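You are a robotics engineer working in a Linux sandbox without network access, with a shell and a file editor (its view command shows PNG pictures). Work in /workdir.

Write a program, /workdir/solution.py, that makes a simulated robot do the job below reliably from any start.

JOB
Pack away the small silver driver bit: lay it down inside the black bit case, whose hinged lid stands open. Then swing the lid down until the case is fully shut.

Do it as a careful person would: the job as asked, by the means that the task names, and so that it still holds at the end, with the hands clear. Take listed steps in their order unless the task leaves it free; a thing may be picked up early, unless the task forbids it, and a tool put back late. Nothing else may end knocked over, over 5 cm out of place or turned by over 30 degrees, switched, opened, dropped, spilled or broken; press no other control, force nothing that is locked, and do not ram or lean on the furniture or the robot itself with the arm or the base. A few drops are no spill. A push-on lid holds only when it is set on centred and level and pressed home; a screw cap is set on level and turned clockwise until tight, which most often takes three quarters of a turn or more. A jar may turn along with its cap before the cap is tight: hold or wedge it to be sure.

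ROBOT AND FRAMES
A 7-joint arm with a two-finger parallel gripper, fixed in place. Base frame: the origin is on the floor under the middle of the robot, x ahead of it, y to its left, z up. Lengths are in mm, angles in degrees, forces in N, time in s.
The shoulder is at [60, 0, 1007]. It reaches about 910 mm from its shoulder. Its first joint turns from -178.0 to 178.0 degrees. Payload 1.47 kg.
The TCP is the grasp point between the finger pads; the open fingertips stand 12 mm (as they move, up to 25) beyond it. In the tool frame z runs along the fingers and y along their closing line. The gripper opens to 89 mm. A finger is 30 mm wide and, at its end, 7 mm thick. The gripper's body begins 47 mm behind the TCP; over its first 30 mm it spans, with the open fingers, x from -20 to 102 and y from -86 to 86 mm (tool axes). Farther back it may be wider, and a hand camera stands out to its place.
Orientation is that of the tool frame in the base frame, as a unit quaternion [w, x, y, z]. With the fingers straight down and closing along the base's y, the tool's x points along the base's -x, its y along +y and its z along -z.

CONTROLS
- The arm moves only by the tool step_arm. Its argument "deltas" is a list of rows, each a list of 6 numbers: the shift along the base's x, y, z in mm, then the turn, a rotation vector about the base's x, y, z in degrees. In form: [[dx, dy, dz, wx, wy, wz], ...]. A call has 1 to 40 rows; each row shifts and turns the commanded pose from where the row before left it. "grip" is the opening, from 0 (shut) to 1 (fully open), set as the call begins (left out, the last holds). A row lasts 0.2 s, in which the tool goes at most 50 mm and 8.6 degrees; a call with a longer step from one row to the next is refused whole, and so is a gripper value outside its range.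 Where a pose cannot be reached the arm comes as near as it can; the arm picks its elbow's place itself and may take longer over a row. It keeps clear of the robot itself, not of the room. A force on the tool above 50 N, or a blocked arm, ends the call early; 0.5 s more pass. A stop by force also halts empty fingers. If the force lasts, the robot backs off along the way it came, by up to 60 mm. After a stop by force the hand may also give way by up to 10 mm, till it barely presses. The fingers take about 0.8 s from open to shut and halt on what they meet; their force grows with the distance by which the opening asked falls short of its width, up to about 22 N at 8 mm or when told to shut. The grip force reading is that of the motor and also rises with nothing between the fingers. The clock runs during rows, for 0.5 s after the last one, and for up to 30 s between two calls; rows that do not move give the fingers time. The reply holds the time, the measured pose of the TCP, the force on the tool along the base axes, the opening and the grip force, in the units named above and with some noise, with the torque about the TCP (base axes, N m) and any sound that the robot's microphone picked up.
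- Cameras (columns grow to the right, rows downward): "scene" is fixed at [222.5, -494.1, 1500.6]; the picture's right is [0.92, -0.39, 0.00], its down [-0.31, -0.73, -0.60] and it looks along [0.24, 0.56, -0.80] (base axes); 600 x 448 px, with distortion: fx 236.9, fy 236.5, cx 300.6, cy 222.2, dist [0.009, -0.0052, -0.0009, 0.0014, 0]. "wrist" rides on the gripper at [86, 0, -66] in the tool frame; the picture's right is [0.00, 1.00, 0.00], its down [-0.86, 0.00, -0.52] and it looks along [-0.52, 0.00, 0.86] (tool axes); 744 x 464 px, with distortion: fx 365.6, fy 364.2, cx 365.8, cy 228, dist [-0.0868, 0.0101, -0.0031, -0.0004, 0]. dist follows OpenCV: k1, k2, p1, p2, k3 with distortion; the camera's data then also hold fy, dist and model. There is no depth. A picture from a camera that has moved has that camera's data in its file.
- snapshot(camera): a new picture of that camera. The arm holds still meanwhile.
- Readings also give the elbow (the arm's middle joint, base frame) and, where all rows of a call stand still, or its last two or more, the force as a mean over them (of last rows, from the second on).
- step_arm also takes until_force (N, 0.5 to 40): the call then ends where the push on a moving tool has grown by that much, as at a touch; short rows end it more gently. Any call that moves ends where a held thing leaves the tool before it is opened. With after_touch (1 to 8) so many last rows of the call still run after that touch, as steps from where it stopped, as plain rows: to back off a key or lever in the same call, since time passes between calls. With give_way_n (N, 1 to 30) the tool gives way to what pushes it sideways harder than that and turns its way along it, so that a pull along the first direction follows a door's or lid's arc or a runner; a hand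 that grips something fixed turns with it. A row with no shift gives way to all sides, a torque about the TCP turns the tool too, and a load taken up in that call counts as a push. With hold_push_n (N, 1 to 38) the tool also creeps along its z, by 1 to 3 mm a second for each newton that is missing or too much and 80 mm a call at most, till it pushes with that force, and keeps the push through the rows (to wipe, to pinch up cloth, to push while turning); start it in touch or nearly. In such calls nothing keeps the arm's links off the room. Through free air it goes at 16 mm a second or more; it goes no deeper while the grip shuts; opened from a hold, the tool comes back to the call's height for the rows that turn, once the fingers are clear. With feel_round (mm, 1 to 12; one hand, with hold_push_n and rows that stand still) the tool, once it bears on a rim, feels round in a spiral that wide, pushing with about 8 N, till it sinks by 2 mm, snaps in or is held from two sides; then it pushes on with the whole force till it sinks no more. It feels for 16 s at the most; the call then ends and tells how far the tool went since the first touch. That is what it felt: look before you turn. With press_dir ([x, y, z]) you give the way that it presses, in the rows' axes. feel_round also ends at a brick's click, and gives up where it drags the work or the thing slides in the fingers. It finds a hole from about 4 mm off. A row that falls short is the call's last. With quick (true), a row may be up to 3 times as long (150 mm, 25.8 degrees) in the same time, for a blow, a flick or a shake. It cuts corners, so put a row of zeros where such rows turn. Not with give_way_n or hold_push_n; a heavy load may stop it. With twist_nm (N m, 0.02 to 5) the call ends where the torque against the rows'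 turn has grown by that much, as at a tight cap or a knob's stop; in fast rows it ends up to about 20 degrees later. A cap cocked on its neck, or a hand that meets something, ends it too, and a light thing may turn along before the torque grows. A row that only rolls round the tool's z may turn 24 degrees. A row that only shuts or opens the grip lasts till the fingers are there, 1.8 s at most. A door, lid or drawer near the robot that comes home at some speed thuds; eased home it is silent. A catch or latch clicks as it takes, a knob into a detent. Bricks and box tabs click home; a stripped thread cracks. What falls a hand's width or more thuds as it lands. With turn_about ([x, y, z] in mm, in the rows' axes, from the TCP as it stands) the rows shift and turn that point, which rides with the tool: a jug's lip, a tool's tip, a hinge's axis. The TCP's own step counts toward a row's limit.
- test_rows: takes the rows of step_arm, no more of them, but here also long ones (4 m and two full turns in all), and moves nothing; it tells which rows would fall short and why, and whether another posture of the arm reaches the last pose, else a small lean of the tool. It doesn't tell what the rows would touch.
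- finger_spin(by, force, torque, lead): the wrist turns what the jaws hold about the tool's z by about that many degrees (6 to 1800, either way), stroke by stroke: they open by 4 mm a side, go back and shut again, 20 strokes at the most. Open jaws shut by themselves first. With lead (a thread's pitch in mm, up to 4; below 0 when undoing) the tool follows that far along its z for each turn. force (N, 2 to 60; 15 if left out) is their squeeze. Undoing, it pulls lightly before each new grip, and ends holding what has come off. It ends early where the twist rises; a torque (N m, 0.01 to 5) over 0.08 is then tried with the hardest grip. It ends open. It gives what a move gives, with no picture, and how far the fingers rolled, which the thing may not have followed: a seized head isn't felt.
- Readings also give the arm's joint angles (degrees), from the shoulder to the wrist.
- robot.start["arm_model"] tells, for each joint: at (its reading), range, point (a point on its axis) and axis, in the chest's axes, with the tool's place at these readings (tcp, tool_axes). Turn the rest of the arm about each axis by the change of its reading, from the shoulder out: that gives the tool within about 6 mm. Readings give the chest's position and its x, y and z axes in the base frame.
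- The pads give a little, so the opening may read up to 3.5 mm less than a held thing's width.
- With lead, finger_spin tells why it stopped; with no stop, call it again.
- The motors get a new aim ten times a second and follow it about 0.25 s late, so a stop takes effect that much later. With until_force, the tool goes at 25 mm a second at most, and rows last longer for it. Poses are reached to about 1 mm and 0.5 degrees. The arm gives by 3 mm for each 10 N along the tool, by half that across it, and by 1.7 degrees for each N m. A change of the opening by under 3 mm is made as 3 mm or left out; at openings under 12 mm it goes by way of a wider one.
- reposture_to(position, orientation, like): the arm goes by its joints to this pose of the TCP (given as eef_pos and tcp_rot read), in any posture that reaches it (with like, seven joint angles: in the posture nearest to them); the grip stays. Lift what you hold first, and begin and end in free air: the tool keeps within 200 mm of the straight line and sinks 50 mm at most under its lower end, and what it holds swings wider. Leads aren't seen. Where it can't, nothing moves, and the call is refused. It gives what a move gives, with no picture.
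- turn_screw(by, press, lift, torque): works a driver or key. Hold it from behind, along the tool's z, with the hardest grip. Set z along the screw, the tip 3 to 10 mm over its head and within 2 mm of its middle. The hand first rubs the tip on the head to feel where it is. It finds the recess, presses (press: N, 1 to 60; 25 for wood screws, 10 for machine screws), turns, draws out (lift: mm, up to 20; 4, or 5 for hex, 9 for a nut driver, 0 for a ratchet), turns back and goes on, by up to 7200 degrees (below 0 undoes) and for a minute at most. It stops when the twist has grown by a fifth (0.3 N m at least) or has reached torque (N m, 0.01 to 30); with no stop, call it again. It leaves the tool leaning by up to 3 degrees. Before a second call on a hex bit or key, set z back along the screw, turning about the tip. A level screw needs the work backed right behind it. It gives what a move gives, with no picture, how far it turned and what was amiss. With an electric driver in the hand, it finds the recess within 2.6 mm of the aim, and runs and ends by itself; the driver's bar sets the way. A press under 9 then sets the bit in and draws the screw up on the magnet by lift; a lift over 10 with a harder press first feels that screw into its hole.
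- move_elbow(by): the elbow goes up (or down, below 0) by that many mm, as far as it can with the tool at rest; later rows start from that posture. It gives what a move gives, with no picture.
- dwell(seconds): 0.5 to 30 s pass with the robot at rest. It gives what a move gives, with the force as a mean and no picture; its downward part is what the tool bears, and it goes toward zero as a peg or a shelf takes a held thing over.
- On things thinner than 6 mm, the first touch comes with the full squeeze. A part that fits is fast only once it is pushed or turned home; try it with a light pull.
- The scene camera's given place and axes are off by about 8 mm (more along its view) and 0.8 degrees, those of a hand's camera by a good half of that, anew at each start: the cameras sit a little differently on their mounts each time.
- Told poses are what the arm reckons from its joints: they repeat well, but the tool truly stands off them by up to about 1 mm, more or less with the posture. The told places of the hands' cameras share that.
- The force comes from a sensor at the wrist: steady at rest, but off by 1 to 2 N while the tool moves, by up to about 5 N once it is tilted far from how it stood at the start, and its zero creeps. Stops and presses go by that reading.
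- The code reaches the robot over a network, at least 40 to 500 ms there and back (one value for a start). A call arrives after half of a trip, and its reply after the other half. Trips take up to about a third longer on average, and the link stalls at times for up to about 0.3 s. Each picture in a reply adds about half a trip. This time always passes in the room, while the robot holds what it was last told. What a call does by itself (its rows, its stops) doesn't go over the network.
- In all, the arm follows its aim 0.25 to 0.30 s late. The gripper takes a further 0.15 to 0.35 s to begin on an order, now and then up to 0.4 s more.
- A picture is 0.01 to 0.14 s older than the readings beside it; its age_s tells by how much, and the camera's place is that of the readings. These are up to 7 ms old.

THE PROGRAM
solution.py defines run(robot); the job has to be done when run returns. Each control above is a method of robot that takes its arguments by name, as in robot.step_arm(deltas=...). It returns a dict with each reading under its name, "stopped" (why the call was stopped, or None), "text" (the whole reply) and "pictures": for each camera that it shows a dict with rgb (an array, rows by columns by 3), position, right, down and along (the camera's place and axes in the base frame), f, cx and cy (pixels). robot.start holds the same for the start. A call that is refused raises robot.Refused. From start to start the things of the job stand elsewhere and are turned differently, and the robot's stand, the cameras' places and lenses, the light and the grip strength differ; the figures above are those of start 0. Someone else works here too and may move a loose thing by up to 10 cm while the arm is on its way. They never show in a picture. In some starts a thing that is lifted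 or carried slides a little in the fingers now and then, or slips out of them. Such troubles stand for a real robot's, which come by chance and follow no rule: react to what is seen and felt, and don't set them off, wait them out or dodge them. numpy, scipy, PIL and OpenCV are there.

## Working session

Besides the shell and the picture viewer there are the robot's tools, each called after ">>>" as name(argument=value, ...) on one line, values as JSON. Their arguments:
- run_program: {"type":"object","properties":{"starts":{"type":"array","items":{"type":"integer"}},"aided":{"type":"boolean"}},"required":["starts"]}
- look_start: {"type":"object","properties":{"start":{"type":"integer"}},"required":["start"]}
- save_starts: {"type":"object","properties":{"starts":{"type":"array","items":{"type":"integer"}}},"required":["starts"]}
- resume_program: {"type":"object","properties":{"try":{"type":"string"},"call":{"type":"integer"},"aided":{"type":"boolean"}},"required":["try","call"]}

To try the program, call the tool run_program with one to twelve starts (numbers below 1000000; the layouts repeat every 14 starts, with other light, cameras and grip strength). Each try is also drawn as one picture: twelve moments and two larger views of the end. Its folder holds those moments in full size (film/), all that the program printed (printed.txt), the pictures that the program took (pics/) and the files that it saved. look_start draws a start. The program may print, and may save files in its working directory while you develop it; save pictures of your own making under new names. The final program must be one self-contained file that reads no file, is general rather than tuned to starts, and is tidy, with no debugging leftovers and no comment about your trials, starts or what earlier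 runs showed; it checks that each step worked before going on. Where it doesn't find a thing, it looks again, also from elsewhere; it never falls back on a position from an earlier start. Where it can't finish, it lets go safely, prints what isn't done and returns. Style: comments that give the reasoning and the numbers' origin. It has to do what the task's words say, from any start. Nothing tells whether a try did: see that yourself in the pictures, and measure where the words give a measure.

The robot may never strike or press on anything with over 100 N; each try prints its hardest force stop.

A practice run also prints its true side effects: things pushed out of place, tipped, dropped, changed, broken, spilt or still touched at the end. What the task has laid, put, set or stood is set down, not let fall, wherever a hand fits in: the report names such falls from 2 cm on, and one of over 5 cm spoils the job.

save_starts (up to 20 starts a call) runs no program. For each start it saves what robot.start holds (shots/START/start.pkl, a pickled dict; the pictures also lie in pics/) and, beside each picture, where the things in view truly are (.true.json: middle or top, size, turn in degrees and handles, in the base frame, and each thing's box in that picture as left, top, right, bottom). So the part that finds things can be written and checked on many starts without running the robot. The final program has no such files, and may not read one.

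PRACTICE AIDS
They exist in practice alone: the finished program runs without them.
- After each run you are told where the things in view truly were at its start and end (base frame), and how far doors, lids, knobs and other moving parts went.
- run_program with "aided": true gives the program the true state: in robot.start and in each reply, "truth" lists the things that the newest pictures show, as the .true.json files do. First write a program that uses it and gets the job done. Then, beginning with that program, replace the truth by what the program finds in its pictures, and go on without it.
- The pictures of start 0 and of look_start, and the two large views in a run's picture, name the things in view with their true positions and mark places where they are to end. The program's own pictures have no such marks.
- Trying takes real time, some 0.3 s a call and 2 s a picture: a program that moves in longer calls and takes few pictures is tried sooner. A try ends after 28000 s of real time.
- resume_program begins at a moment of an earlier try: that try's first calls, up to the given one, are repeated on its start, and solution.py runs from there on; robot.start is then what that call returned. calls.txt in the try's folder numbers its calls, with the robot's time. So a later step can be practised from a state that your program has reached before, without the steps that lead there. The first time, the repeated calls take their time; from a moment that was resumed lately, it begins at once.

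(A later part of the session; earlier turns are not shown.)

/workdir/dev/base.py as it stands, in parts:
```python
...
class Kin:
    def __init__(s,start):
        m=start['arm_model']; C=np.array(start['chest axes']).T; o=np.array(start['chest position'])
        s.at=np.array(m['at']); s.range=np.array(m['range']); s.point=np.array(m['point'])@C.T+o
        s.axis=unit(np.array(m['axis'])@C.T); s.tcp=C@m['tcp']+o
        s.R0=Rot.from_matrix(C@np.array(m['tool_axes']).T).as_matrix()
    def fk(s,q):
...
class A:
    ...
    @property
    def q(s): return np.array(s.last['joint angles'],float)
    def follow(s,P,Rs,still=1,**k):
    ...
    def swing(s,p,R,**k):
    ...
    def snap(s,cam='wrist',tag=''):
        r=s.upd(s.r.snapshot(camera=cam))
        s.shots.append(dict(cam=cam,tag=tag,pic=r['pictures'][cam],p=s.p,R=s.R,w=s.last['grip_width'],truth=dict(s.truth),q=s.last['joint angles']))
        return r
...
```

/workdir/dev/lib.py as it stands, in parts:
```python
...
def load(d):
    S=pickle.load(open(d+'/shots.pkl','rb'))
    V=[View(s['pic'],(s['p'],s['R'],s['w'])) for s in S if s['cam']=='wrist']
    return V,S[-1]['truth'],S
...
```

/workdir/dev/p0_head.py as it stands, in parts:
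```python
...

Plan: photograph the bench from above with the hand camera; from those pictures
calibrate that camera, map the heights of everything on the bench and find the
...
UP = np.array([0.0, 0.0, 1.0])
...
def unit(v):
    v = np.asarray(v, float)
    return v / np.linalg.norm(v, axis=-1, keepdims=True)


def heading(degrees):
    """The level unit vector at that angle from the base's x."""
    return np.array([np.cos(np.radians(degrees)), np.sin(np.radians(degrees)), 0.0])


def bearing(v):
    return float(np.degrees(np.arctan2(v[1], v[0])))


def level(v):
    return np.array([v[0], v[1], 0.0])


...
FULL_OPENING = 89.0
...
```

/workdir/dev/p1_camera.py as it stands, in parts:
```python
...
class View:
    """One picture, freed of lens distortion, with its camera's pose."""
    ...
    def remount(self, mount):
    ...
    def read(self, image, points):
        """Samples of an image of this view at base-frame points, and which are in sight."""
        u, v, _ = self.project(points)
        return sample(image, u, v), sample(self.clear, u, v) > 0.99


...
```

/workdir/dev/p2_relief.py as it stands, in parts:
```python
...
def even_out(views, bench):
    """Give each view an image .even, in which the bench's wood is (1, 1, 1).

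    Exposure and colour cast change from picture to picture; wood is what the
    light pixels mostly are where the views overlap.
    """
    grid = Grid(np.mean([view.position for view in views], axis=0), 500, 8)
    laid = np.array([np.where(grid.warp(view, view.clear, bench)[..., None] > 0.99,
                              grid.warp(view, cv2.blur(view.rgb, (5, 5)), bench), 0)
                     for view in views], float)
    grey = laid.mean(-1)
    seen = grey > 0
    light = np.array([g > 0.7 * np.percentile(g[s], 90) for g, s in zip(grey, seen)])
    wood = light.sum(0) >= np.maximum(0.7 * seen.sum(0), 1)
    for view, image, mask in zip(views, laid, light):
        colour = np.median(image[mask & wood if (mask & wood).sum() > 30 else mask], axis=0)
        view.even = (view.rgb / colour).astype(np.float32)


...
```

```bash
cd /workdir/dev; cat > p5_arm.py <<'E'


# ------------------------------------------------------------------- the arm

# A pose is six numbers: the place of the nearly shut fingertips, the bearing of
# the hand's camera side, and the tilt from upright as a level rotation vector.
TIP = 25.0


def pose_axes(poses):
    """The tool's axes at each pose."""
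    poses = np.atleast_2d(poses)
    c, s = np.cos(np.radians(poses[:, 3])), np.sin(np.radians(poses[:, 3]))
    upright = np.stack([c, s, 0 * c, s, -c, 0 * c, 0 * c, 0 * c, 0 * c - 1], -1).reshape(-1, 3, 3)
    return Rotation.from_rotvec(np.radians(np.c_[poses[:, 4:], 0 * c])).as_matrix() @ upright


def pose_tcps(poses):
    return np.atleast_2d(poses)[:, :3] - TIP * pose_axes(poses)[:, :, 2]


def placed(points, poses):
    """Tool-frame points in the base frame, one set for each pose."""
    return points @ np.swapaxes(pose_axes(poses), 1, 2) + pose_tcps(poses)[:, None]


def pose_of(tcp, axes, near_yaw):
    """The pose of a tool frame, its bearing taken within half a turn of the one given."""
    tilt = Rotation.align_vectors([axes[:, 2]], [-UP])[0]
    yaw = near_yaw + wrapped(bearing(tilt.inv().apply(axes[:, 0])) - near_yaw)
    return np.r_[tcp + TIP * axes[:, 2], yaw, np.degrees(tilt.as_rotvec()[:2])]


def shifted(pose, shift):
    return pose + np.r_[shift, 0, 0, 0]


def at_height(pose, z):
    return np.r_[pose[:2], z, pose[3:]]


class Kinematics:
    """The arm's chain as robot.start describes it: what it can reach, and by which way."""

    def __init__(self, start):
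        model, chest = start["arm_model"], np.array(start["chest axes"]).T
        origin = np.array(start["chest position"])
        self.at, self.range = np.array(model["at"]), np.array(model["range"])
        self.points = np.array(model["point"]) @ chest.T + origin
        self.pivots = unit(np.array(model["axis"]) @ chest.T)
        self.tcp = chest @ model["tcp"] + origin
        self.axes = Rotation.from_matrix(chest @ np.array(model["tool_axes"]).T).as_matrix()
        self.shoulder = self.points[0]

    def azimuth(self, points):
        offset = np.asarray(points)[..., :2] - self.shoulder[:2]
        return np.degrees(np.arctan2(offset[..., 1], offset[..., 0]))

    def radius(self, points):
        return np.linalg.norm(np.asarray(points)[..., :2] - self.shoulder[:2], axis=-1)

    def polar(self, azimuth, radius, z):
        return level(self.shoulder) + radius * heading(azimuth) + z * UP

    def forward(self, joints):
        """TCP, tool axes, and a point and direction of each joint's axis, for rows of angles."""
        spin, shift = np.tile(np.eye(3), (len(joints), 1, 1)), np.zeros((len(joints), 3))
        points, pivots = [], []
        for angle, point, pivot in zip(np.radians(joints - self.at).T, self.points, self.pivots):
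            points.append(spin @ point + shift)
            pivots.append(spin @ pivot)
            spin = spin @ Rotation.from_rotvec(np.outer(angle, pivot)).as_matrix()
            shift = points[-1] - spin @ point
        return spin @ self.tcp + shift, spin @ self.axes, np.stack(points, 1), np.stack(pivots, 1)

    def solve(self, poses):
        """Whether each pose is in reach with the elbow up, and where the joints then are."""
        tcps, axes, azimuth = pose_tcps(poses), pose_axes(poses), self.azimuth(poses)
        joints = np.tile([0, 20, 0, 75, 0, 70, 0.0], (len(poses), 1))
        joints[:, 0], joints[:, 6] = azimuth, azimuth - poses[:, 3]
        free, lever = [0, 1, 3, 4, 5, 6], 200.0  # the lever puts turns on a par with shifts
        for _ in range(16):
            tcp, own, points, pivots = self.forward(joints)
            miss = np.c_[tcps - tcp, lever * Rotation.from_matrix(axes @ np.swapaxes(own, 1, 2)).as_rotvec()]
            slope = np.concatenate([np.cross(pivots, tcp[:, None] - points), lever * pivots], 2)[:, free]
            step = np.degrees(np.linalg.solve(slope @ np.swapaxes(slope, 1, 2) + 30 * np.eye(6),
                                              slope @ miss[..., None])[..., 0])
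            joints[:, free] += step / np.maximum(1, np.abs(step).max(1, keepdims=True) / 20)
            joints[:, 3] = np.maximum(joints[:, 3], 36)  # the arm is stretched at 23 degrees
        within = (joints > self.range[:, 0] + 6) & (joints < self.range[:, 1] - 6)
        return (np.linalg.norm(miss, axis=1) < 1) & within.all(1), points

    def leaned(self, poses):
        """The poses with the fingers leaning outward as far as the reach calls for, or None.

        Leaning brings the wrist nearer to the shoulder, by about 4 mm a degree.
        """
        azimuth = np.radians(self.azimuth(poses))
        per_degree = np.c_[np.zeros((len(poses), 4)), np.sin(azimuth), -np.cos(azimuth)]
        low, high = np.zeros(len(poses)), np.where(self.solve(poses)[0], 0.0, 48.0)
        for _ in range(6 if high.any() else 0):
            middle = (low + high) / 2
            reached = self.solve(poses + per_degree * middle[:, None])[0]
            low, high = np.where(reached, low, middle), np.where(reached, middle, high)
        poses = poses + per_degree * high[:, None]
        return poses if self.solve(poses)[0].all() else None

    def route(self, *stops, step=12.0):
        """Reachable poses from stop to stop, in arcs about the shoulder's axis, or None.

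        Steps are kept to the given length and to 4 degrees, well within a row's limits.
        """
        poses = [stops[0]]
        for a, b in zip(stops, stops[1:]):
            count = int(max(np.linalg.norm(b[:3] - a[:3]) / step, np.linalg.norm(b[3:] - a[3:]) / 4)) + 1
            ends = np.array([[self.azimuth(p), self.radius(p), *p[2:]] for p in (a, b)])
            poses += [np.r_[self.polar(*p[:3]), p[3:]] for p in np.linspace(*ends, count + 1)[1:]]
        return self.leaned(np.array(poses))


class Arm:
    """The robot's controls in terms of poses."""

    def __init__(self, robot):
        self.robot, self.state = robot, robot.start
        self.kinematics = Kinematics(robot.start)
        self.mount = np.zeros(6)
        picture = robot.start["pictures"]["wrist"]
        self.camera_place = (picture["position"] - self.tcp) @ self.axes
        self.camera_axes = self.axes.T @ np.column_stack([picture[k] for k in ("right", "down", "along")])

    @property
    def tcp(self):
        return np.array(self.state["eef_pos"], float)

    @property
    def axes(self):
        return Rotation.from_quat(np.roll(self.state["tcp_rot"], -1)).as_matrix()

    @property
    def opening(self):
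        return float(self.state["grip_width"])

    @property
    def pose(self):
        joints = self.state["joint angles"]
        return pose_of(self.tcp, self.axes, self.kinematics.azimuth(self.tcp) - joints[6])

    def follow(self, poses, guard=None):
        """Go through the poses; with a guard, stop at a touch of that force.  True if it arrived."""
        options = {} if guard is None else {"until_force": guard}
        for first in range(0, len(poses), 38):  # a call takes 40 rows
            part = poses[first:first + 38]
            tcps = np.vstack([self.tcp, pose_tcps(part)])
            axes = np.concatenate([self.axes[None], pose_axes(part)])
            turns = Rotation.from_matrix(axes[1:] @ np.swapaxes(axes[:-1], 1, 2)).as_rotvec(degrees=True)
            rows = np.c_[np.diff(tcps, axis=0), turns].tolist()
            self.state = self.robot.step_arm(deltas=rows + [[0.0] * 6], **options)
            if self.state["stopped"] or np.linalg.norm(self.tcp - tcps[-1]) > 3:
                return False
        return True

    def go(self, *stops, guard=None, step=12.0):
        poses = self.kinematics.route(self.pose, *stops, step=step)
        return poses is not None and self.follow(poses[1:], guard)

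    def set_opening(self, opening):
        """Drive the fingers to that gap; five still rows give them time to get there."""
        self.state = self.robot.step_arm(deltas=[[0.0] * 6] * 5, grip=opening / FULL_OPENING)

    def look(self):
        view = View(self.robot.snapshot(camera="wrist")["pictures"]["wrist"],
                    (self.tcp, self.axes, self.opening))
        view.remount(self.mount)
        return view

    def viewpoint(self, eye, target, roll=0.0):
        """The pose that has the camera at the eye, looking at the target, fingers toward the base."""
        azimuth, along = self.kinematics.azimuth(eye), unit(target - eye)
        right = unit(np.cross(-heading(azimuth + roll), along))
        axes = Rotation.from_matrix(
            np.column_stack([right, np.cross(along, right), along]) @ self.camera_axes.T).as_matrix()
        return pose_of(eye - axes @ self.camera_place, axes, azimuth)
E
python3 - <<'E'
s=open('/workdir/dev/p0_head.py').read()
s=s.replace('''def level(v):''','''def wrapped(degrees):
    return (degrees + 180) % 360 - 180


def level(v):''')
open('/workdir/dev/p0_head.py','w').write(s)
E
cat > /workdir/solution.py <<'E'
import glob,pickle
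for f in sorted(glob.glob('/workdir/dev/p[0-5]_*.py')): exec(compile(open(f).read(),f,'exec'))
def run(robot):
    a=Arm(robot);k=a.kinematics
    shots=[];truth={}
    def snap(tag):
        r=robot.snapshot(camera='wrist')
        for t in r.get('truth') or []: truth[t['name']+('_in' if 'top' in t else '')]=t
        shots.append(dict(cam='wrist',tag=tag,pic=r['pictures']['wrist'],p=a.tcp,R=a.axes,w=a.opening,truth=dict(truth),q=a.state['joint angles']))
    z=k.shoulder[2]
    print(a.pose, a.go(at_height(a.pose,max(a.pose[2],z+250)),step=30))
    az0=float(k.azimuth(a.tcp))
    for i,d in enumerate((-40,-20,0,20,40,60,80)):
        eye=k.polar(az0+d,(500,570)[i%2],z+365)
        p=a.viewpoint(eye,k.polar(az0+d,(620,570)[i%2],z-90),(15,-15,0)[i%3])
        ok=a.go(p,step=30)
        print(ok,p.round(),(a.pose-p).round(1),a.state['joint angles'],a.state['clock'])
        snap('sweep')
    pickle.dump(shots,open('shots.pkl','wb'))
E
cat > /tmp/t.py <<'E'
exec(open('/workdir/dev/lib.py').read())
st=pickle.load(open('/workdir/shots/19/start.pkl','rb'))
class R: start=st
a=Arm(R);k=a.kinematics;print(a.pose,a.camera_place,a.camera_axes)
for r,z in ((690,915),(690,1000),(690,1100),(750,1100),(500,1250),(450,915)):
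  for yaw in (0,90,160):
    t=time.time();p=k.leaned(np.array([np.r_[k.polar(-40,r,z),-40+yaw,0,0]]));print(r,z,yaw,None if p is None else np.linalg.norm(p[0,4:]).round(1),round(time.time()-t,3))
t=time.time();r=k.route(a.pose,np.r_[k.polar(-40,690,915),-40,0,0]);print(len(r),time.time()-t)
E
python3 /tmp/t.py
```

```text
[ 3.14250000e+02 -5.90000000e+01  1.25340005e+03 -1.80000000e+02
  0.00000000e+00  1.14591521e-01] [ 86.73082667   0.1        -65.32666917] [[-3.79999620e-06 -8.55466088e-01 -5.17811966e-01]
 [ 1.00000000e+00  9.00000000e-04 -1.70000000e-03]
 [ 1.89999620e-03 -5.17811966e-01  8.55466088e-01]]
690 915 0 0.0 0.007
690 915 90 0.0 0.006
690 915 160 0.0 0.006
690 1000 0 5.2 0.024
690 1000 90 5.2 0.024
690 1000 160 5.2 0.024
690 1100 0 15.0 0.024
690 1100 90 15.0 0.024
690 1100 160 15.0 0.023
750 1100 0 25.5 0.023
750 1100 90 25.5 0.023
750 1100 160 25.5 0.023
500 1250 0 6.0 0.023
500 1250 90 6.0 0.023
500 1250 160 6.0 0.023
450 915 0 0.0 0.006
450 915 90 0.0 0.006
450 915 160 0.0 0.006
50 0.012131452560424805
```

>>> run_program(starts=[1,14,15,8,17,19], aided=true)

```text
start 1: the program ran to its end; ended at 2 s after 7 calls; force stops 0; side effects: none; picture: runs/007_start1/film.png
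truly, at the start (base frame, mm): driver bit middle [423.0, -462.0, 918.0], turned -7.0 degrees; bit case top [517.0, -375.0, 919.0], turned -23.0 degrees; bit case lid middle [539.0, -323.0, 1016.0], turned to 90.1 degrees (shut 0.0, open 105.0)
truly, at the end (base frame, mm): driver bit middle [423.0, -462.0, 918.0], turned -7.0 degrees; bit case top [517.0, -375.0, 919.0], turned -23.0 degrees; bit case lid middle [539.0, -323.0, 1016.0], turned to 90.1 degrees (shut 0.0, open 105.0)
truly, parts that move: bit case lid turns from 0 (shut) to 105 (open) degrees: 90.1 at the start, 90.1 to 90.1 on the way, 90.1 at the end
[ 3.90550000e+02  2.99000000e+01  1.19340005e+03  1.80000000e+02
  0.00000000e+00 -1.14591521e-01] False
False [ 472. -295. 1247.  -18.  -18.  -42.] [-81.  325.  -53.8 198.2  18.3  41.6] [114.1, -57.4, -39.3, 89.6, -45.0, 130.9, -122.9] 0.0
False [ 588. -133. 1250.  -30.  -16.  -27.] [-197.3  162.5  -56.3  209.9   15.5   26.9] [114.1, -57.4, -39.3, 89.6, -45.0, 130.9, -122.9] 0.0
False [ 563.   45. 1247.    5.    4.  -46.] [-172.8  -15.6  -53.6  174.9   -4.1   45.6] [114.1, -57.4, -39.3, 89.6, -45.0, 130.9, -122.9] 0.0
False [ 556.  225. 1250.   40.   20.  -24.] [-165.  -195.3  -56.3  139.9  -20.1   23.7] [114.1, -57.4, -39.3, 89.6, -45.0, 130.9, -122.9] 0.0
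False [ 412.  364. 1247.   28.   25.  -38.] [ -21.4 -334.2  -53.8  151.5  -25.5   37.6] [114.1, -57.4, -39.3, 89.6, -45.0, 130.9, -122.9] 0.0
False [ 288.  493. 1250.   65.   28.  -13.] [ 102.4 -463.2  -56.3  114.9  -28.3   13. ] [114.1, -57.4, -39.3, 89.6, -45.0, 130.9, -122.9] 0.0
False [ 110.  504. 1247.  102.   45.    5.] [ 280.8 -474.   -53.8   78.2  -45.3   -5.1] [114.1, -57.4, -39.3, 89.6, -45.0, 130.9, -122.9] 0.0

start 14: the program ran to its end; ended at 24 s after 15 calls; force stops 0; side effects: none; picture: runs/007_start14/film.png
truly, at the start (base frame, mm): driver bit middle [582.0, -453.0, 918.0], turned 85.0 degrees; bit case top [490.0, -371.0, 919.0], turned 37.0 degrees; bit case lid middle [456.0, -326.0, 1016.0], turned to 90.1 degrees (shut 0.0, open 105.0); spray trigger middle [167.0, -625.0, 1155.0], turned to -0.0 degrees (shut 0.0, open 20.0); spray bottle middle [140.0, -652.0, 1062.0], turned -135.0 degrees; battery pack middle [290.0, -561.0, 990.0], turned -140.0 degrees
truly, at the end (base frame, mm): driver bit middle [582.0, -453.0, 918.0], turned 85.0 degrees; bit case top [490.0, -371.0, 919.0], turned 37.0 degrees; bit case lid middle [456.0, -326.0, 1016.0], turned to 90.1 degrees (shut 0.0, open 105.0); timber wedge middle [670.0, -235.0, 944.0], turned -131.0 degrees; bit case middle [490.0, -371.0, 940.0], turned 37.0 degrees; hand sander middle [733.0, -370.0, 984.0], turned -130.0 degrees
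truly, parts that move: bit case lid turns from 0 (shut) to 105 (open) degrees: 90.1 at the start, 90.1 to 90.1 on the way, 90.1 at the end; spray trigger turns from 0 (shut) to 20 (open) degrees: -0 at the start, -0 to -0 on the way, -0 at the end; router switch slides from 0 (shut) to 12 (open) mm: 0 at the start, 0 to 0 on the way, 0 at the end; router bit turns from 0 (shut) to 360 (open) degrees: 0 at the start, 0 to 0 on the way, 0 at the end; pack five release button slides from 0 (shut) to 4 (open) mm: -0 at the start, -0 to -0 on the way, -0 at the end; pack one release button slides from 0 (shut) to 4 (open) mm: -0 at the start, -0 to -0 on the way, -0 at the end; pack four release button slides from 0 (shut) to 4 (open) mm: -0 at the start, -0 to -0 on the way, -0 at the end
[ 5.04500000e+01 -3.16800000e+02  1.24030005e+03 -1.80000000e+02
  0.00000000e+00  1.14591521e-01] True
True [-282. -373. 1248. -115.  -39.   23.] [ 0.4 -0.4  0.1  0.   0.1  0.1] [-101.1, -28.9, -25.8, 112.6, -8.2, 48.4, -11.2] 5.8
True [-135. -508. 1250. -127.  -25.   19.] [-0.5  0.2  0.3 -0.3 -0.1 -0.2] [-96.1, -5.8, -9.4, 84.4, -12.0, 72.2, 22.1] 8.4
True [ 4.500e+01 -5.050e+02  1.247e+03 -9.200e+01 -4.600e+01  1.000e+00] [0.3 0.5 0.2 0.3 0.1 0. ] [-85.9, -26.4, -4.2, 114.2, -3.7, 46.3, 2.3] 11.8
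True [ 224. -518. 1250.  -57.  -26.  -17.] [-0.7 -0.5 -0.3 -0.  -0.1  0.1] [-71.4, -5.7, -5.3, 84.5, 10.1, 71.9, -20.6] 14.9
True [ 379. -392. 1248.  -68.  -41.  -21.] [ 0.6  0.6 -0.4 -0.2 -0.2  0.1] [-70.4, -26.8, 17.9, 112.9, -0.9, 47.8, 17.9] 17.3
True [ 522. -285. 1250.  -32.  -16.  -26.] [-0.7 -0.3  0.7 -0.2  0.  -0.1] [-57.1, -8.1, 22.2, 86.7, 4.8, 69.6, -2.8] 20.8
True [ 554. -110. 1248.    5.   -0.  -46.] [-0.1 -0.3 -0.1  0.2 -0.   0. ] [-45.5, -26.8, 19.9, 111.1, 31.8, 54.2, -38.7] 24.1

start 15: the program ran to its end; ended at 4 s after 7 calls; force stops 0; side effects: none; picture: runs/007_start15/film.png
truly, at the start (base frame, mm): driver bit middle [423.0, -462.0, 918.0], turned -7.0 degrees; bit case top [517.0, -375.0, 919.0], turned -23.0 degrees; bit case lid middle [539.0, -323.0, 1016.0], turned to 90.1 degrees (shut 0.0, open 105.0)
truly, at the end (base frame, mm): driver bit middle [423.0, -462.0, 918.0], turned -7.0 degrees; bit case top [517.0, -375.0, 919.0], turned -23.0 degrees; bit case lid middle [539.0, -323.0, 1016.0], turned to 90.1 degrees (shut 0.0, open 105.0)
truly, parts that move: bit case lid turns from 0 (shut) to 105 (open) degrees: 90.1 at the start, 90.1 to 90.1 on the way, 90.1 at the end
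[3.20600000e+02 5.59999960e+00 1.28710020e+03 1.80000000e+02
 2.29182812e-01 0.00000000e+00] False
False [ 450. -323. 1247.  -22.  -21.  -40.] [-129.4  328.2   39.8  202.2   21.5   40.2] [78.8, -32.4, -33.9, 73.5, -23.4, 131.7, -146.9] 0.0
False [ 577. -169. 1250.  -34.  -17.  -26.] [-256.7  174.1   37.3  213.8   17.7   25.8] [78.8, -32.4, -33.9, 73.5, -23.4, 131.7, -146.9] 0.0
False [ 5.650e+02  1.100e+01  1.247e+03  1.000e+00  1.000e+00 -4.600e+01] [-244.5   -5.1   40.1  178.8   -0.5   45.9] [78.8, -32.4, -33.9, 73.5, -23.4, 131.7, -146.9] 0.0
False [ 570.  190. 1250.   36.   18.  -25.] [-249.1 -184.7   37.3  143.8  -18.    25.2] [78.8, -32.4, -33.9, 73.5, -23.4, 131.7, -146.9] 0.0
False [ 436.  339. 1247.   25.   23.  -39.] [-115.4 -333.3   39.8  155.4  -22.4   39.5] [78.8, -32.4, -33.9, 73.5, -23.4, 131.7, -146.9] 0.0
False [ 322.  476. 1250.   61.   27.  -15.] [  -1.  -470.3   37.3  118.8  -27.    15.2] [78.8, -32.4, -33.9, 73.5, -23.4, 131.7, -146.9] 0.0
False [ 145.  499. 1247.   98.   46.    2.] [ 176.1 -493.4   39.8   82.2  -45.3   -1.7] [78.8, -32.4, -33.9, 73.5, -23.4, 131.7, -146.9] 0.0

start 8: the program ran to its end; ended at 26 s after 15 calls; force stops 0; side effects: none; picture: runs/007_start8/film.png
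truly, at the start (base frame, mm): driver bit middle [621.0, -190.0, 918.0], turned -165.0 degrees; bit case top [671.0, 40.0, 919.0], turned 91.0 degrees; bit case lid middle [614.0, 38.0, 1016.0], turned to 90.1 degrees (shut 0.0, open 105.0); spray trigger middle [660.0, -323.0, 1155.0], turned to -0.0 degrees (shut 0.0, open 20.0); spray bottle middle [660.0, -362.0, 1062.0], turned -90.0 degrees; battery pack middle [702.0, -192.0, 990.0], turned -95.0 degrees
truly, at the end (base frame, mm): driver bit middle [621.0, -190.0, 918.0], turned -165.0 degrees; bit case top [671.0, 40.0, 919.0], turned 91.0 degrees; bit case lid middle [614.0, 38.0, 1016.0], turned to 90.1 degrees (shut 0.0, open 105.0); timber wedge middle [740.0, 307.0, 944.0], turned -86.0 degrees; bit case middle [671.0, 40.0, 940.0], turned 91.0 degrees
truly, parts that move: bit case lid turns from 0 (shut) to 105 (open) degrees: 90.1 at the start, 90.1 to 90.1 on the way, 90.1 at the end; spray trigger turns from 0 (shut) to 20 (open) degrees: -0 at the start, -0 to -0 on the way, -0 at the end; router switch slides from 0 (shut) to 12 (open) mm: 0 at the start, 0 to 0 on the way, 0 at the end; pack five release button slides from 0 (shut) to 4 (open) mm: -0 at the start, -0 to -0 on the way, -0 at the end; pack four release button slides from 0 (shut) to 4 (open) mm: -0 at the start, -0 to -0 on the way, -0 at the end; pack one release button slides from 0 (shut) to 4 (open) mm: -0 at the start, -0 to -0 on the way, -0 at the end
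[ 3.31950000e+02 -3.21699950e+02  1.18630005e+03 -1.80114592e+02
  1.14591406e-04  1.14591406e-01] True
True [  54. -506. 1247.  -73.  -45.   -9.] [ 0.6  0.4 -0.2 -0.1  0.1  0.1] [-48.5, -31.8, -32.6, 112.3, -16.8, 49.8, -5.2] 8.1
True [ 254. -508. 1250.  -85.  -31.   -3.] [ 0.   0.1 -0.2  0.  -0.   0.3] [-43.8, -6.1, -18.4, 84.6, -14.0, 72.5, 22.9] 10.8
True [ 385. -386. 1247.  -50.  -35.  -30.] [-0.  -0.4  0.7  0.2  0.4 -0.4] [-33.1, -27.1, -12.5, 114.1, -10.3, 46.6, 7.0] 14.1
True [ 528. -277. 1250.  -15.   -8.  -30.] [ 0.2  0.3 -0.  -0.3 -0.7 -0.1] [-19.0, -6.4, -14.4, 85.3, 8.0, 71.1, -19.1] 17.2
True [ 559.  -79. 1247.  -27.  -16.  -42.] [-0.3 -0.3 -0.1  0.4  0.2  0. ] [-16.6, -25.5, 8.9, 112.7, -7.8, 48.4, 22.0] 19.4
True [ 594.   95. 1250.   10.    5.  -31.] [ 0.4 -0.1 -0.4  0.   0.   0.1] [-4.2, -7.5, 12.6, 86.7, 2.6, 69.5, -1.6] 22.5
True [ 501.  247. 1247.   47.   30.  -34.] [-0.9 -0.   0.1 -0.3  0.4 -0.1] [7.8, -25.7, 12.0, 112.0, 25.8, 51.7, -34.2] 25.8

start 17: the program ran to its end; ended at 29 s after 15 calls; force stops 0; side effects: none; picture: runs/007_start17/film.png
truly, at the start (base frame, mm): driver bit middle [361.0, -375.0, 918.0], turned 103.0 degrees; bit case top [513.0, -309.0, 919.0], turned -77.0 degrees; bit case lid middle [568.0, -296.0, 1016.0], turned to 90.1 degrees (shut 0.0, open 105.0); spray trigger middle [203.0, -589.0, 1155.0], turned to -0.0 degrees (shut 0.0, open 20.0); battery pack middle [326.0, -526.0, 990.0], turned -140.0 degrees; pack five release button middle [366.0, -492.0, 982.0], slid to -0.0 (shut 0.0, open 4.0); spray bottle middle [175.0, -617.0, 1062.0], turned -135.0 degrees; pack four release button middle [357.0, -487.0, 948.0], slid to -0.0 (shut 0.0, open 4.0); battery pack middle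 [322.0, -527.0, 940.0], turned -131.0 degrees; bit case middle [513.0, -309.0, 940.0], turned -77.0 degrees; battery charger middle [527.0, -519.0, 944.0], turned -135.0 degrees
truly, at the end (base frame, mm): bit case top [513.0, -309.0, 919.0], turned -77.0 degrees; bit case lid middle [568.0, -296.0, 1016.0], turned to 90.1 degrees (shut 0.0, open 105.0)
truly, parts that move: bit case lid turns from 0 (shut) to 105 (open) degrees: 90.1 at the start, 90.1 to 90.1 on the way, 90.1 at the end; spray trigger turns from 0 (shut) to 20 (open) degrees: -0 at the start, -0 to -0 on the way, -0 at the end; pack five release button slides from 0 (shut) to 4 (open) mm: -0 at the start, -0 to -0 on the way, -0 at the end; pack four release button slides from 0 (shut) to 4 (open) mm: -0 at the start, -0 to -0 on the way, -0 at the end; router bit turns from 0 (shut) to 360 (open) degrees: 0 at the start, 0 to 0 on the way, 0 at the end; router switch slides from 0 (shut) to 12 (open) mm: 0 at the start, 0 to 0 on the way, 0 at the end; pack one release button slides from 0 (shut) to 4 (open) mm: -0 at the start, -0 to -0 on the way, -0 at the end
[ 1.95800000e+02 -3.76350000e+02  1.18340005e+03 -1.80000000e+02
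  1.14591521e-01  0.00000000e+00] True
True [-121. -472. 1247.  -94.  -45.    7.] [-0.  -0.8 -0.8 -0.1  0.1  0. ] [-85.4, -27.4, -22.0, 112.7, -3.8, 47.9, -14.1] 7.9
True [  65. -544. 1249. -105.  -30.    8.] [0.5 0.4 0.8 0.3 0.  0.2] [-80.8, -5.8, -3.4, 84.7, -11.8, 72.1, 21.4] 10.8
True [ 231. -475. 1247.  -70.  -43.  -16.] [-0.3 -0.3 -0.7 -0.1 -0.2 -0.3] [-70.7, -26.6, 0.3, 115.0, 0.5, 45.3, -0.3] 14.6
True [ 403. -422. 1249.  -35.  -18.  -25.] [-0.2 -0.3  0.1  0.   0.1  0.2] [-57.0, -5.6, 1.2, 84.3, 11.0, 72.2, -21.3] 18.4
True [ 501. -248. 1247.  -47.  -30.  -34.] [-0.1  0.2  0.4 -0.2  0.   0.1] [-55.2, -27.8, 22.2, 112.8, 3.7, 48.1, 14.6] 21.2
True [ 594.  -96. 1249.  -10.   -6.  -31.] [-0.   0.7  0.2  0.3 -0.  -0. ] [-42.6, -8.4, 28.4, 86.7, 6.0, 69.7, -4.0] 25.1
True [ 560.   79. 1247.   26.   16.  -42.] [-0.1 -0.6 -0.5 -0.4 -0.2  0.1] [-27.9, -27.5, 22.5, 111.0, 34.1, 55.2, -39.7] 29.0

start 19: the program ran to its end; ended at 28 s after 15 calls; force stops 0; side effects: none; picture: runs/007_start19/film.png
truly, at the start (base frame, mm): driver bit middle [468.0, -451.0, 918.0], turned 156.0 degrees; bit case top [523.0, -293.0, 919.0], turned -69.0 degrees; bit case lid middle [575.0, -273.0, 1016.0], turned to 90.1 degrees (shut 0.0, open 105.0)
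truly, at the end (base frame, mm): 
truly, parts that move: bit case lid turns from 0 (shut) to 105 (open) degrees: 90.1 at the start, 90.1 to 90.1 on the way, 90.1 at the end; spray trigger turns from 0 (shut) to 20 (open) degrees: -0 at the start, -0 to -0 on the way, -0 at the end; pack five release button slides from 0 (shut) to 4 (open) mm: -0 at the start, -0 to -0 on the way, -0 at the end; pack four release button slides from 0 (shut) to 4 (open) mm: -0 at the start, -0 to -0 on the way, -0 at the end
[ 3.14250000e+02 -5.90000000e+01  1.25340005e+03 -1.80000000e+02
  0.00000000e+00  1.14591521e-01] True
True [ 358. -409. 1247.  -37.  -31.  -34.] [-0.4  0.5 -0.3 -0.3 -0.2  0.4] [-56.6, -25.2, -1.4, 112.7, 13.8, 49.1, -26.3] 9.5
True [ 519. -291. 1250.  -48.  -23.  -21.] [ 0.2 -0.6  0.3  0.1  0.1 -0.3] [-54.6, -6.7, 24.0, 85.1, -6.8, 71.1, 18.4] 11.9
True [ 551. -114. 1247.  -13.  -11.  -45.] [ 0.2  0.3 -0.5  0.  -0.2 -0. ] [-40.8, -28.7, 20.0, 114.2, 18.3, 47.7, -12.7] 15.3
True [ 600.   58. 1250.   22.   12.  -29.] [-0.3 -0.3  0.5 -0.1  0.2  0. ] [-31.6, -6.8, 29.5, 84.5, 15.9, 72.8, -24.0] 18.7
True [ 508.  235. 1247.   10.   12.  -44.] [-0.1  0.3 -0.7  0.1 -0.1  0.1] [-23.3, -35.2, 37.8, 111.8, 24.2, 51.6, 0.3] 21.1
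True [ 431.  396. 1250.   47.   23.  -21.] [ 0.1 -0.5  0.7 -0.3 -0.1  0. ] [-16.2, -13.3, 52.2, 86.2, 15.7, 71.2, -9.5] 24.5
True [ 265.  462. 1247.   83.   45.  -10.] [ 0.1  0.1 -0.8  0.3  0.1 -0.1] [8.4, -33.2, 34.5, 110.0, 47.4, 62.0, -48.3] 27.9
```

```bash
cd /workdir/dev; python3 - <<'E'
s=open('p5_arm.py').read()
s=s.replace('''        within = (joints > self.range[:, 0] + 6) & (joints < self.range[:, 1] - 6)
        return (np.linalg.norm(miss, axis=1) < 1) & within.all(1), points
''','''        within = (joints > self.range[:, 0] + 6) & (joints < self.range[:, 1] - 6)
        # The last joint's range is kept by the choice of the hand's bearing.
        return (np.linalg.norm(miss, axis=1) < 1) & within[:, :6].all(1), points
''')
open('p5_arm.py','w').write(s)
s=open('../solution.py').read()
s=s.replace("(-40,-20,0,20,40,60,80)","(40,20,0,-20,-40,-60,-80)").replace("print(ok,p.round(),(a.pose-p).round(1),","print(ok,")
open('../solution.py','w').write(s)
E
```

```text
(no output)
```

>>> run_program(starts=[1,15], aided=true)

```text
start 1: the program ran to its end; ended at 28 s after 15 calls; force stops 0; side effects: none; picture: runs/008_start1/film.png
truly, at the start (base frame, mm): driver bit middle [423.0, -462.0, 918.0], turned -7.0 degrees; bit case top [517.0, -375.0, 919.0], turned -23.0 degrees; bit case lid middle [539.0, -323.0, 1016.0], turned to 90.1 degrees (shut 0.0, open 105.0)
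truly, at the end (base frame, mm): driver bit middle [423.0, -462.0, 918.0], turned -7.0 degrees; bit case top [517.0, -375.0, 919.0], turned -23.0 degrees; bit case lid middle [539.0, -323.0, 1016.0], turned to 90.1 degrees (shut 0.0, open 105.0); spray trigger middle [238.0, -625.0, 1155.0], turned to -0.0 degrees (shut 0.0, open 20.0); spray bottle middle [211.0, -652.0, 1062.0], turned -135.0 degrees; battery pack middle [361.0, -561.0, 990.0], turned -140.0 degrees; router bit middle [93.0, -825.0, 1152.0], turned to 0.0 degrees (shut 0.0, open 360.0); battery pack middle [357.0, -562.0, 940.0], turned -131.0 degrees; router switch middle [56.0, -789.0, 1023.0], slid to 0.0 (shut 0.0, open 12.0); trim router middle [90.0, -830.0, 1071.0], turned -123.0 degrees; pack one release button middle [118.0, -785.0, 948.0], slid to -0.0 (shut 0.0, open 4.0)
truly, parts that move: bit case lid turns from 0 (shut) to 105 (open) degrees: 90.1 at the start, 90.1 to 90.1 on the way, 90.1 at the end; pack five release button slides from 0 (shut) to 4 (open) mm: -0 at the start, -0 to -0 on the way, -0 at the end; pack four release button slides from 0 (shut) to 4 (open) mm: -0 at the start, -0 to -0 on the way, -0 at the end; spray trigger turns from 0 (shut) to 20 (open) degrees: -0 at the start, -0 to -0 on the way, -0 at the end; pack one release button slides from 0 (shut) to 4 (open) mm: -0 at the start, -0 to -0 on the way, -0 at the end; router bit turns from 0 (shut) to 360 (open) degrees: 0 at the start, 0 to 0 on the way, 0 at the end; router switch slides from 0 (shut) to 12 (open) mm: 0 at the start, 0 to 0 on the way, 0 at the end
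[ 3.90550000e+02  2.99000000e+01  1.19340005e+03  1.80000000e+02
  0.00000000e+00 -1.14591521e-01] True
True [101.2, -37.9, -40.1, 111.5, -30.3, 53.3, 3.8] 8.8
True [93.0, -10.2, -53.7, 83.7, -23.0, 74.6, 28.3] 13.1
True [73.7, -42.7, -40.9, 111.1, -50.8, 62.6, 33.4] 15.6
True [82.5, -38.2, -62.2, 82.6, -41.7, 82.0, 9.5] 18.2
True [44.3, -42.6, -41.6, 107.9, -61.8, 74.2, 55.1] 22.5
True [49.5, -41.2, -58.7, 82.7, -55.5, 89.4, 30.5] 25.0
True [19.6, -64.7, -42.1, 107.5, -69.7, 81.6, 24.7] 27.5

start 15: the program ran to its end; ended at 31 s after 15 calls; force stops 0; side effects: none; picture: runs/008_start15/film.png
truly, at the start (base frame, mm): driver bit middle [423.0, -462.0, 918.0], turned -7.0 degrees; bit case top [517.0, -375.0, 919.0], turned -23.0 degrees; bit case lid middle [539.0, -323.0, 1016.0], turned to 90.1 degrees (shut 0.0, open 105.0)
truly, at the end (base frame, mm): driver bit middle [423.0, -462.0, 918.0], turned -7.0 degrees; bit case top [517.0, -375.0, 919.0], turned -23.0 degrees; bit case lid middle [539.0, -323.0, 1016.0], turned to 90.1 degrees (shut 0.0, open 105.0); spray trigger middle [238.0, -625.0, 1155.0], turned to -0.0 degrees (shut 0.0, open 20.0); spray bottle middle [211.0, -652.0, 1062.0], turned -135.0 degrees; battery pack middle [361.0, -561.0, 990.0], turned -140.0 degrees; router bit middle [93.0, -825.0, 1152.0], turned to 0.0 degrees (shut 0.0, open 360.0); battery pack middle [357.0, -562.0, 940.0], turned -131.0 degrees; router switch middle [56.0, -789.0, 1023.0], slid to 0.0 (shut 0.0, open 12.0); trim router middle [90.0, -830.0, 1071.0], turned -123.0 degrees; pack one release button middle [118.0, -785.0, 948.0], slid to -0.0 (shut 0.0, open 4.0)
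truly, parts that move: bit case lid turns from 0 (shut) to 105 (open) degrees: 90.1 at the start, 90.1 to 90.1 on the way, 90.1 at the end; pack five release button slides from 0 (shut) to 4 (open) mm: -0 at the start, -0 to -0 on the way, -0 at the end; pack four release button slides from 0 (shut) to 4 (open) mm: -0 at the start, -0 to -0 on the way, -0 at the end; spray trigger turns from 0 (shut) to 20 (open) degrees: -0 at the start, -0 to -0 on the way, -0 at the end; router switch slides from 0 (shut) to 12 (open) mm: 0 at the start, 0 to 0 on the way, 0 at the end; router bit turns from 0 (shut) to 360 (open) degrees: 0 at the start, 0 to 0 on the way, 0 at the end; pack one release button slides from 0 (shut) to 4 (open) mm: -0 at the start, -0 to -0 on the way, -0 at the end
[3.20600000e+02 5.59999960e+00 1.28710020e+03 1.80000000e+02
 2.29182812e-01 0.00000000e+00] True
True [52.9, -26.0, -12.6, 112.9, 5.1, 47.9, -20.3] 8.9
True [37.5, -5.4, -9.8, 83.9, -12.4, 72.8, 21.9] 13.7
True [30.9, -28.9, -21.1, 114.1, -20.3, 47.9, 14.1] 16.8
True [34.0, -9.8, -50.5, 84.6, -0.2, 71.2, -14.3] 19.8
True [8.7, -29.4, -28.2, 110.1, -40.2, 58.7, 43.7] 24.7
True [15.0, -17.3, -58.2, 86.1, -22.4, 72.2, 13.8] 27.7
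True [-7.7, -46.6, -44.5, 109.7, -45.9, 61.7, 13.3] 30.8
```

```bash
cd /workdir/dev; python3 - <<'E'
s=open('p5_arm.py').read()
s=s.replace('''        """Whether each pose is in reach with the elbow up, and where the joints then are."""''','''        """Whether each pose is in reach with the elbow up, and the joint angles there."""''')
s=s.replace("within[:, :6].all(1), points","within[:, :6].all(1), joints")
s=s.replace('''    def set_opening(''','''    def swing(self, pose):
        """Go by the joints to a pose high over the bench, ending with the elbow up."""
        orientation = np.roll(Rotation.from_matrix(pose_axes(pose)[0]).as_quat(), 1)
        self.state = self.robot.reposture_to(position=pose_tcps(pose)[0].tolist(),
                                             orientation=orientation.tolist(),
                                             like=self.kinematics.solve(pose[None])[1][0].tolist())

    def set_opening(''')
open('p5_arm.py','w').write(s)
s=open('../solution.py').read()
s=s.replace("    for i,d in","    a.swing(np.r_[k.polar(az0,350,z+280),az0,0,0]);print(a.state['text'],a.pose.round(1))\n    for i,d in").replace("ok=a.go(p,step=30)","a.swing(p);ok=(a.pose-p).round(1)")
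open('../solution.py','w').write(s)
E
```

```text
(no output)
```

>>> run_program(starts=[1], aided=true)

```text
start 1: the program ran to its end; ended at 20 s after 16 calls; force stops 0; side effects: none; picture: runs/009_start1/film.png
truly, at the start (base frame, mm): driver bit middle [423.0, -462.0, 918.0], turned -7.0 degrees; bit case top [517.0, -375.0, 919.0], turned -23.0 degrees; bit case lid middle [539.0, -323.0, 1016.0], turned to 90.1 degrees (shut 0.0, open 105.0)
truly, at the end (base frame, mm): driver bit middle [423.0, -462.0, 918.0], turned -7.0 degrees; bit case top [517.0, -375.0, 919.0], turned -23.0 degrees; bit case lid middle [539.0, -323.0, 1016.0], turned to 90.1 degrees (shut 0.0, open 105.0); spray trigger middle [238.0, -625.0, 1155.0], turned to -0.0 degrees (shut 0.0, open 20.0); spray bottle middle [211.0, -652.0, 1062.0], turned -135.0 degrees; battery pack middle [361.0, -561.0, 990.0], turned -140.0 degrees; router bit middle [93.0, -825.0, 1152.0], turned to 0.0 degrees (shut 0.0, open 360.0); battery pack middle [357.0, -562.0, 940.0], turned -131.0 degrees; router switch middle [56.0, -789.0, 1023.0], slid to 0.0 (shut 0.0, open 12.0); trim router middle [90.0, -830.0, 1071.0], turned -123.0 degrees; pack one release button middle [118.0, -785.0, 948.0], slid to -0.0 (shut 0.0, open 4.0)
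truly, parts that move: bit case lid turns from 0 (shut) to 105 (open) degrees: 90.1 at the start, 90.1 to 90.1 on the way, 90.1 at the end; pack five release button slides from 0 (shut) to 4 (open) mm: -0 at the start, -0 to -0 on the way, -0 at the end; pack four release button slides from 0 (shut) to 4 (open) mm: -0 at the start, -0 to -0 on the way, -0 at the end; spray trigger turns from 0 (shut) to 20 (open) degrees: -0 at the start, -0 to -0 on the way, -0 at the end; pack one release button slides from 0 (shut) to 4 (open) mm: -0 at the start, -0 to -0 on the way, -0 at the end; router bit turns from 0 (shut) to 360 (open) degrees: 0 at the start, 0 to 0 on the way, 0 at the end; router switch slides from 0 (shut) to 12 (open) mm: 0 at the start, 0 to 0 on the way, 0 at the end
[ 3.90550000e+02  2.99000000e+01  1.19340005e+03  1.80000000e+02
  0.00000000e+00 -1.14591521e-01] True
clock: 4.9
eef_pos: [408.6, 32.2, 1312.4]
tcp_rot: [0.001, 0.999, 0.048, -0.001]
contact_force: [-0.1, 0.1, 0.2]
wrist_torque: [-0.01, -0.01, 0.0]
grip_width: 88.9
finger_force: 0.1
joint angles: [10.4, -3.4, -4.6, 59.2, -0.5, 124.3, 0.1]
elbow: [95.0, 2.1, 1303.0]
chest position: [0.0, 0.0, 1007.1]
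chest axes: [[1.0, 0.0, 0.0], [0.0, 1.0, 0.0], [0.0, 0.0, 1.0]] [ 4.0860e+02  3.2100e+01  1.2874e+03  5.5000e+00 -1.0000e-01  1.0000e-01]
[ 0.1 -0.1 -0.5  0.  -0.  -0.1] [38.7, -24.8, 0.6, 112.4, 16.3, 49.3, -28.3] 7.3
[ 0.4 -0.   0.2  0.  -0.   0.1] [29.3, -5.6, 1.3, 84.5, -10.8, 72.0, 21.0] 9.4
[ 0.2  0.4 -0.3  0.2  0.1  0. ] [5.2, -26.2, 0.1, 114.4, 0.0, 45.8, 0.0] 11.9
[ 0.6  0.1  0.6 -0.1  0.1  0.1] [-19.7, -5.5, -0.5, 84.3, 10.9, 72.1, -20.9] 13.6
[-0.1  0.7 -0.1 -0.  -0.2 -0. ] [-29.4, -25.0, 0.4, 112.5, -15.9, 49.2, 28.0] 15.8
[ 0.2  0.3  0.4  0.2  0.3 -0.1] [-56.6, -7.1, 1.6, 86.4, 0.6, 69.7, -0.5] 17.5
[ 0.7 -0.5 -0.2 -0.  -0.1 -0.2] [-80.4, -24.8, 0.0, 112.4, 16.0, 49.0, -27.8] 20.0
```

```bash
cd /workdir/dev; cat > /tmp/t.py <<'E'
exec(open('/workdir/dev/lib.py').read())
rows=[]
for d in ['007_start14','007_start8','007_start17','007_start19','009_start1','008_start15']:
    V,T,S=load('/workdir/runs/'+d)
    rows.append(np.hstack([cv2.resize(v.rgb[...,::-1],None,fx=.35,fy=.35,interpolation=cv2.INTER_AREA) for v in V]))
    print(d,[int(np.percentile(v.rgb.mean(2),98)) for v in V])
cv2.imwrite('/tmp/a.png',np.vstack(rows))
E
python3 /tmp/t.py
```

```text
007_start14 [188, 157, 176, 176, 161, 163, 152]
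007_start8 [159, 182, 197, 195, 223, 200, 185]
007_start17 [175, 196, 192, 182, 203, 179, 149]
007_start19 [223, 234, 192, 154, 176, 140, 176]
009_start1 [174, 207, 226, 244, 241, 238, 230]
008_start15 [175, 203, 217, 219, 240, 212, 255]
```

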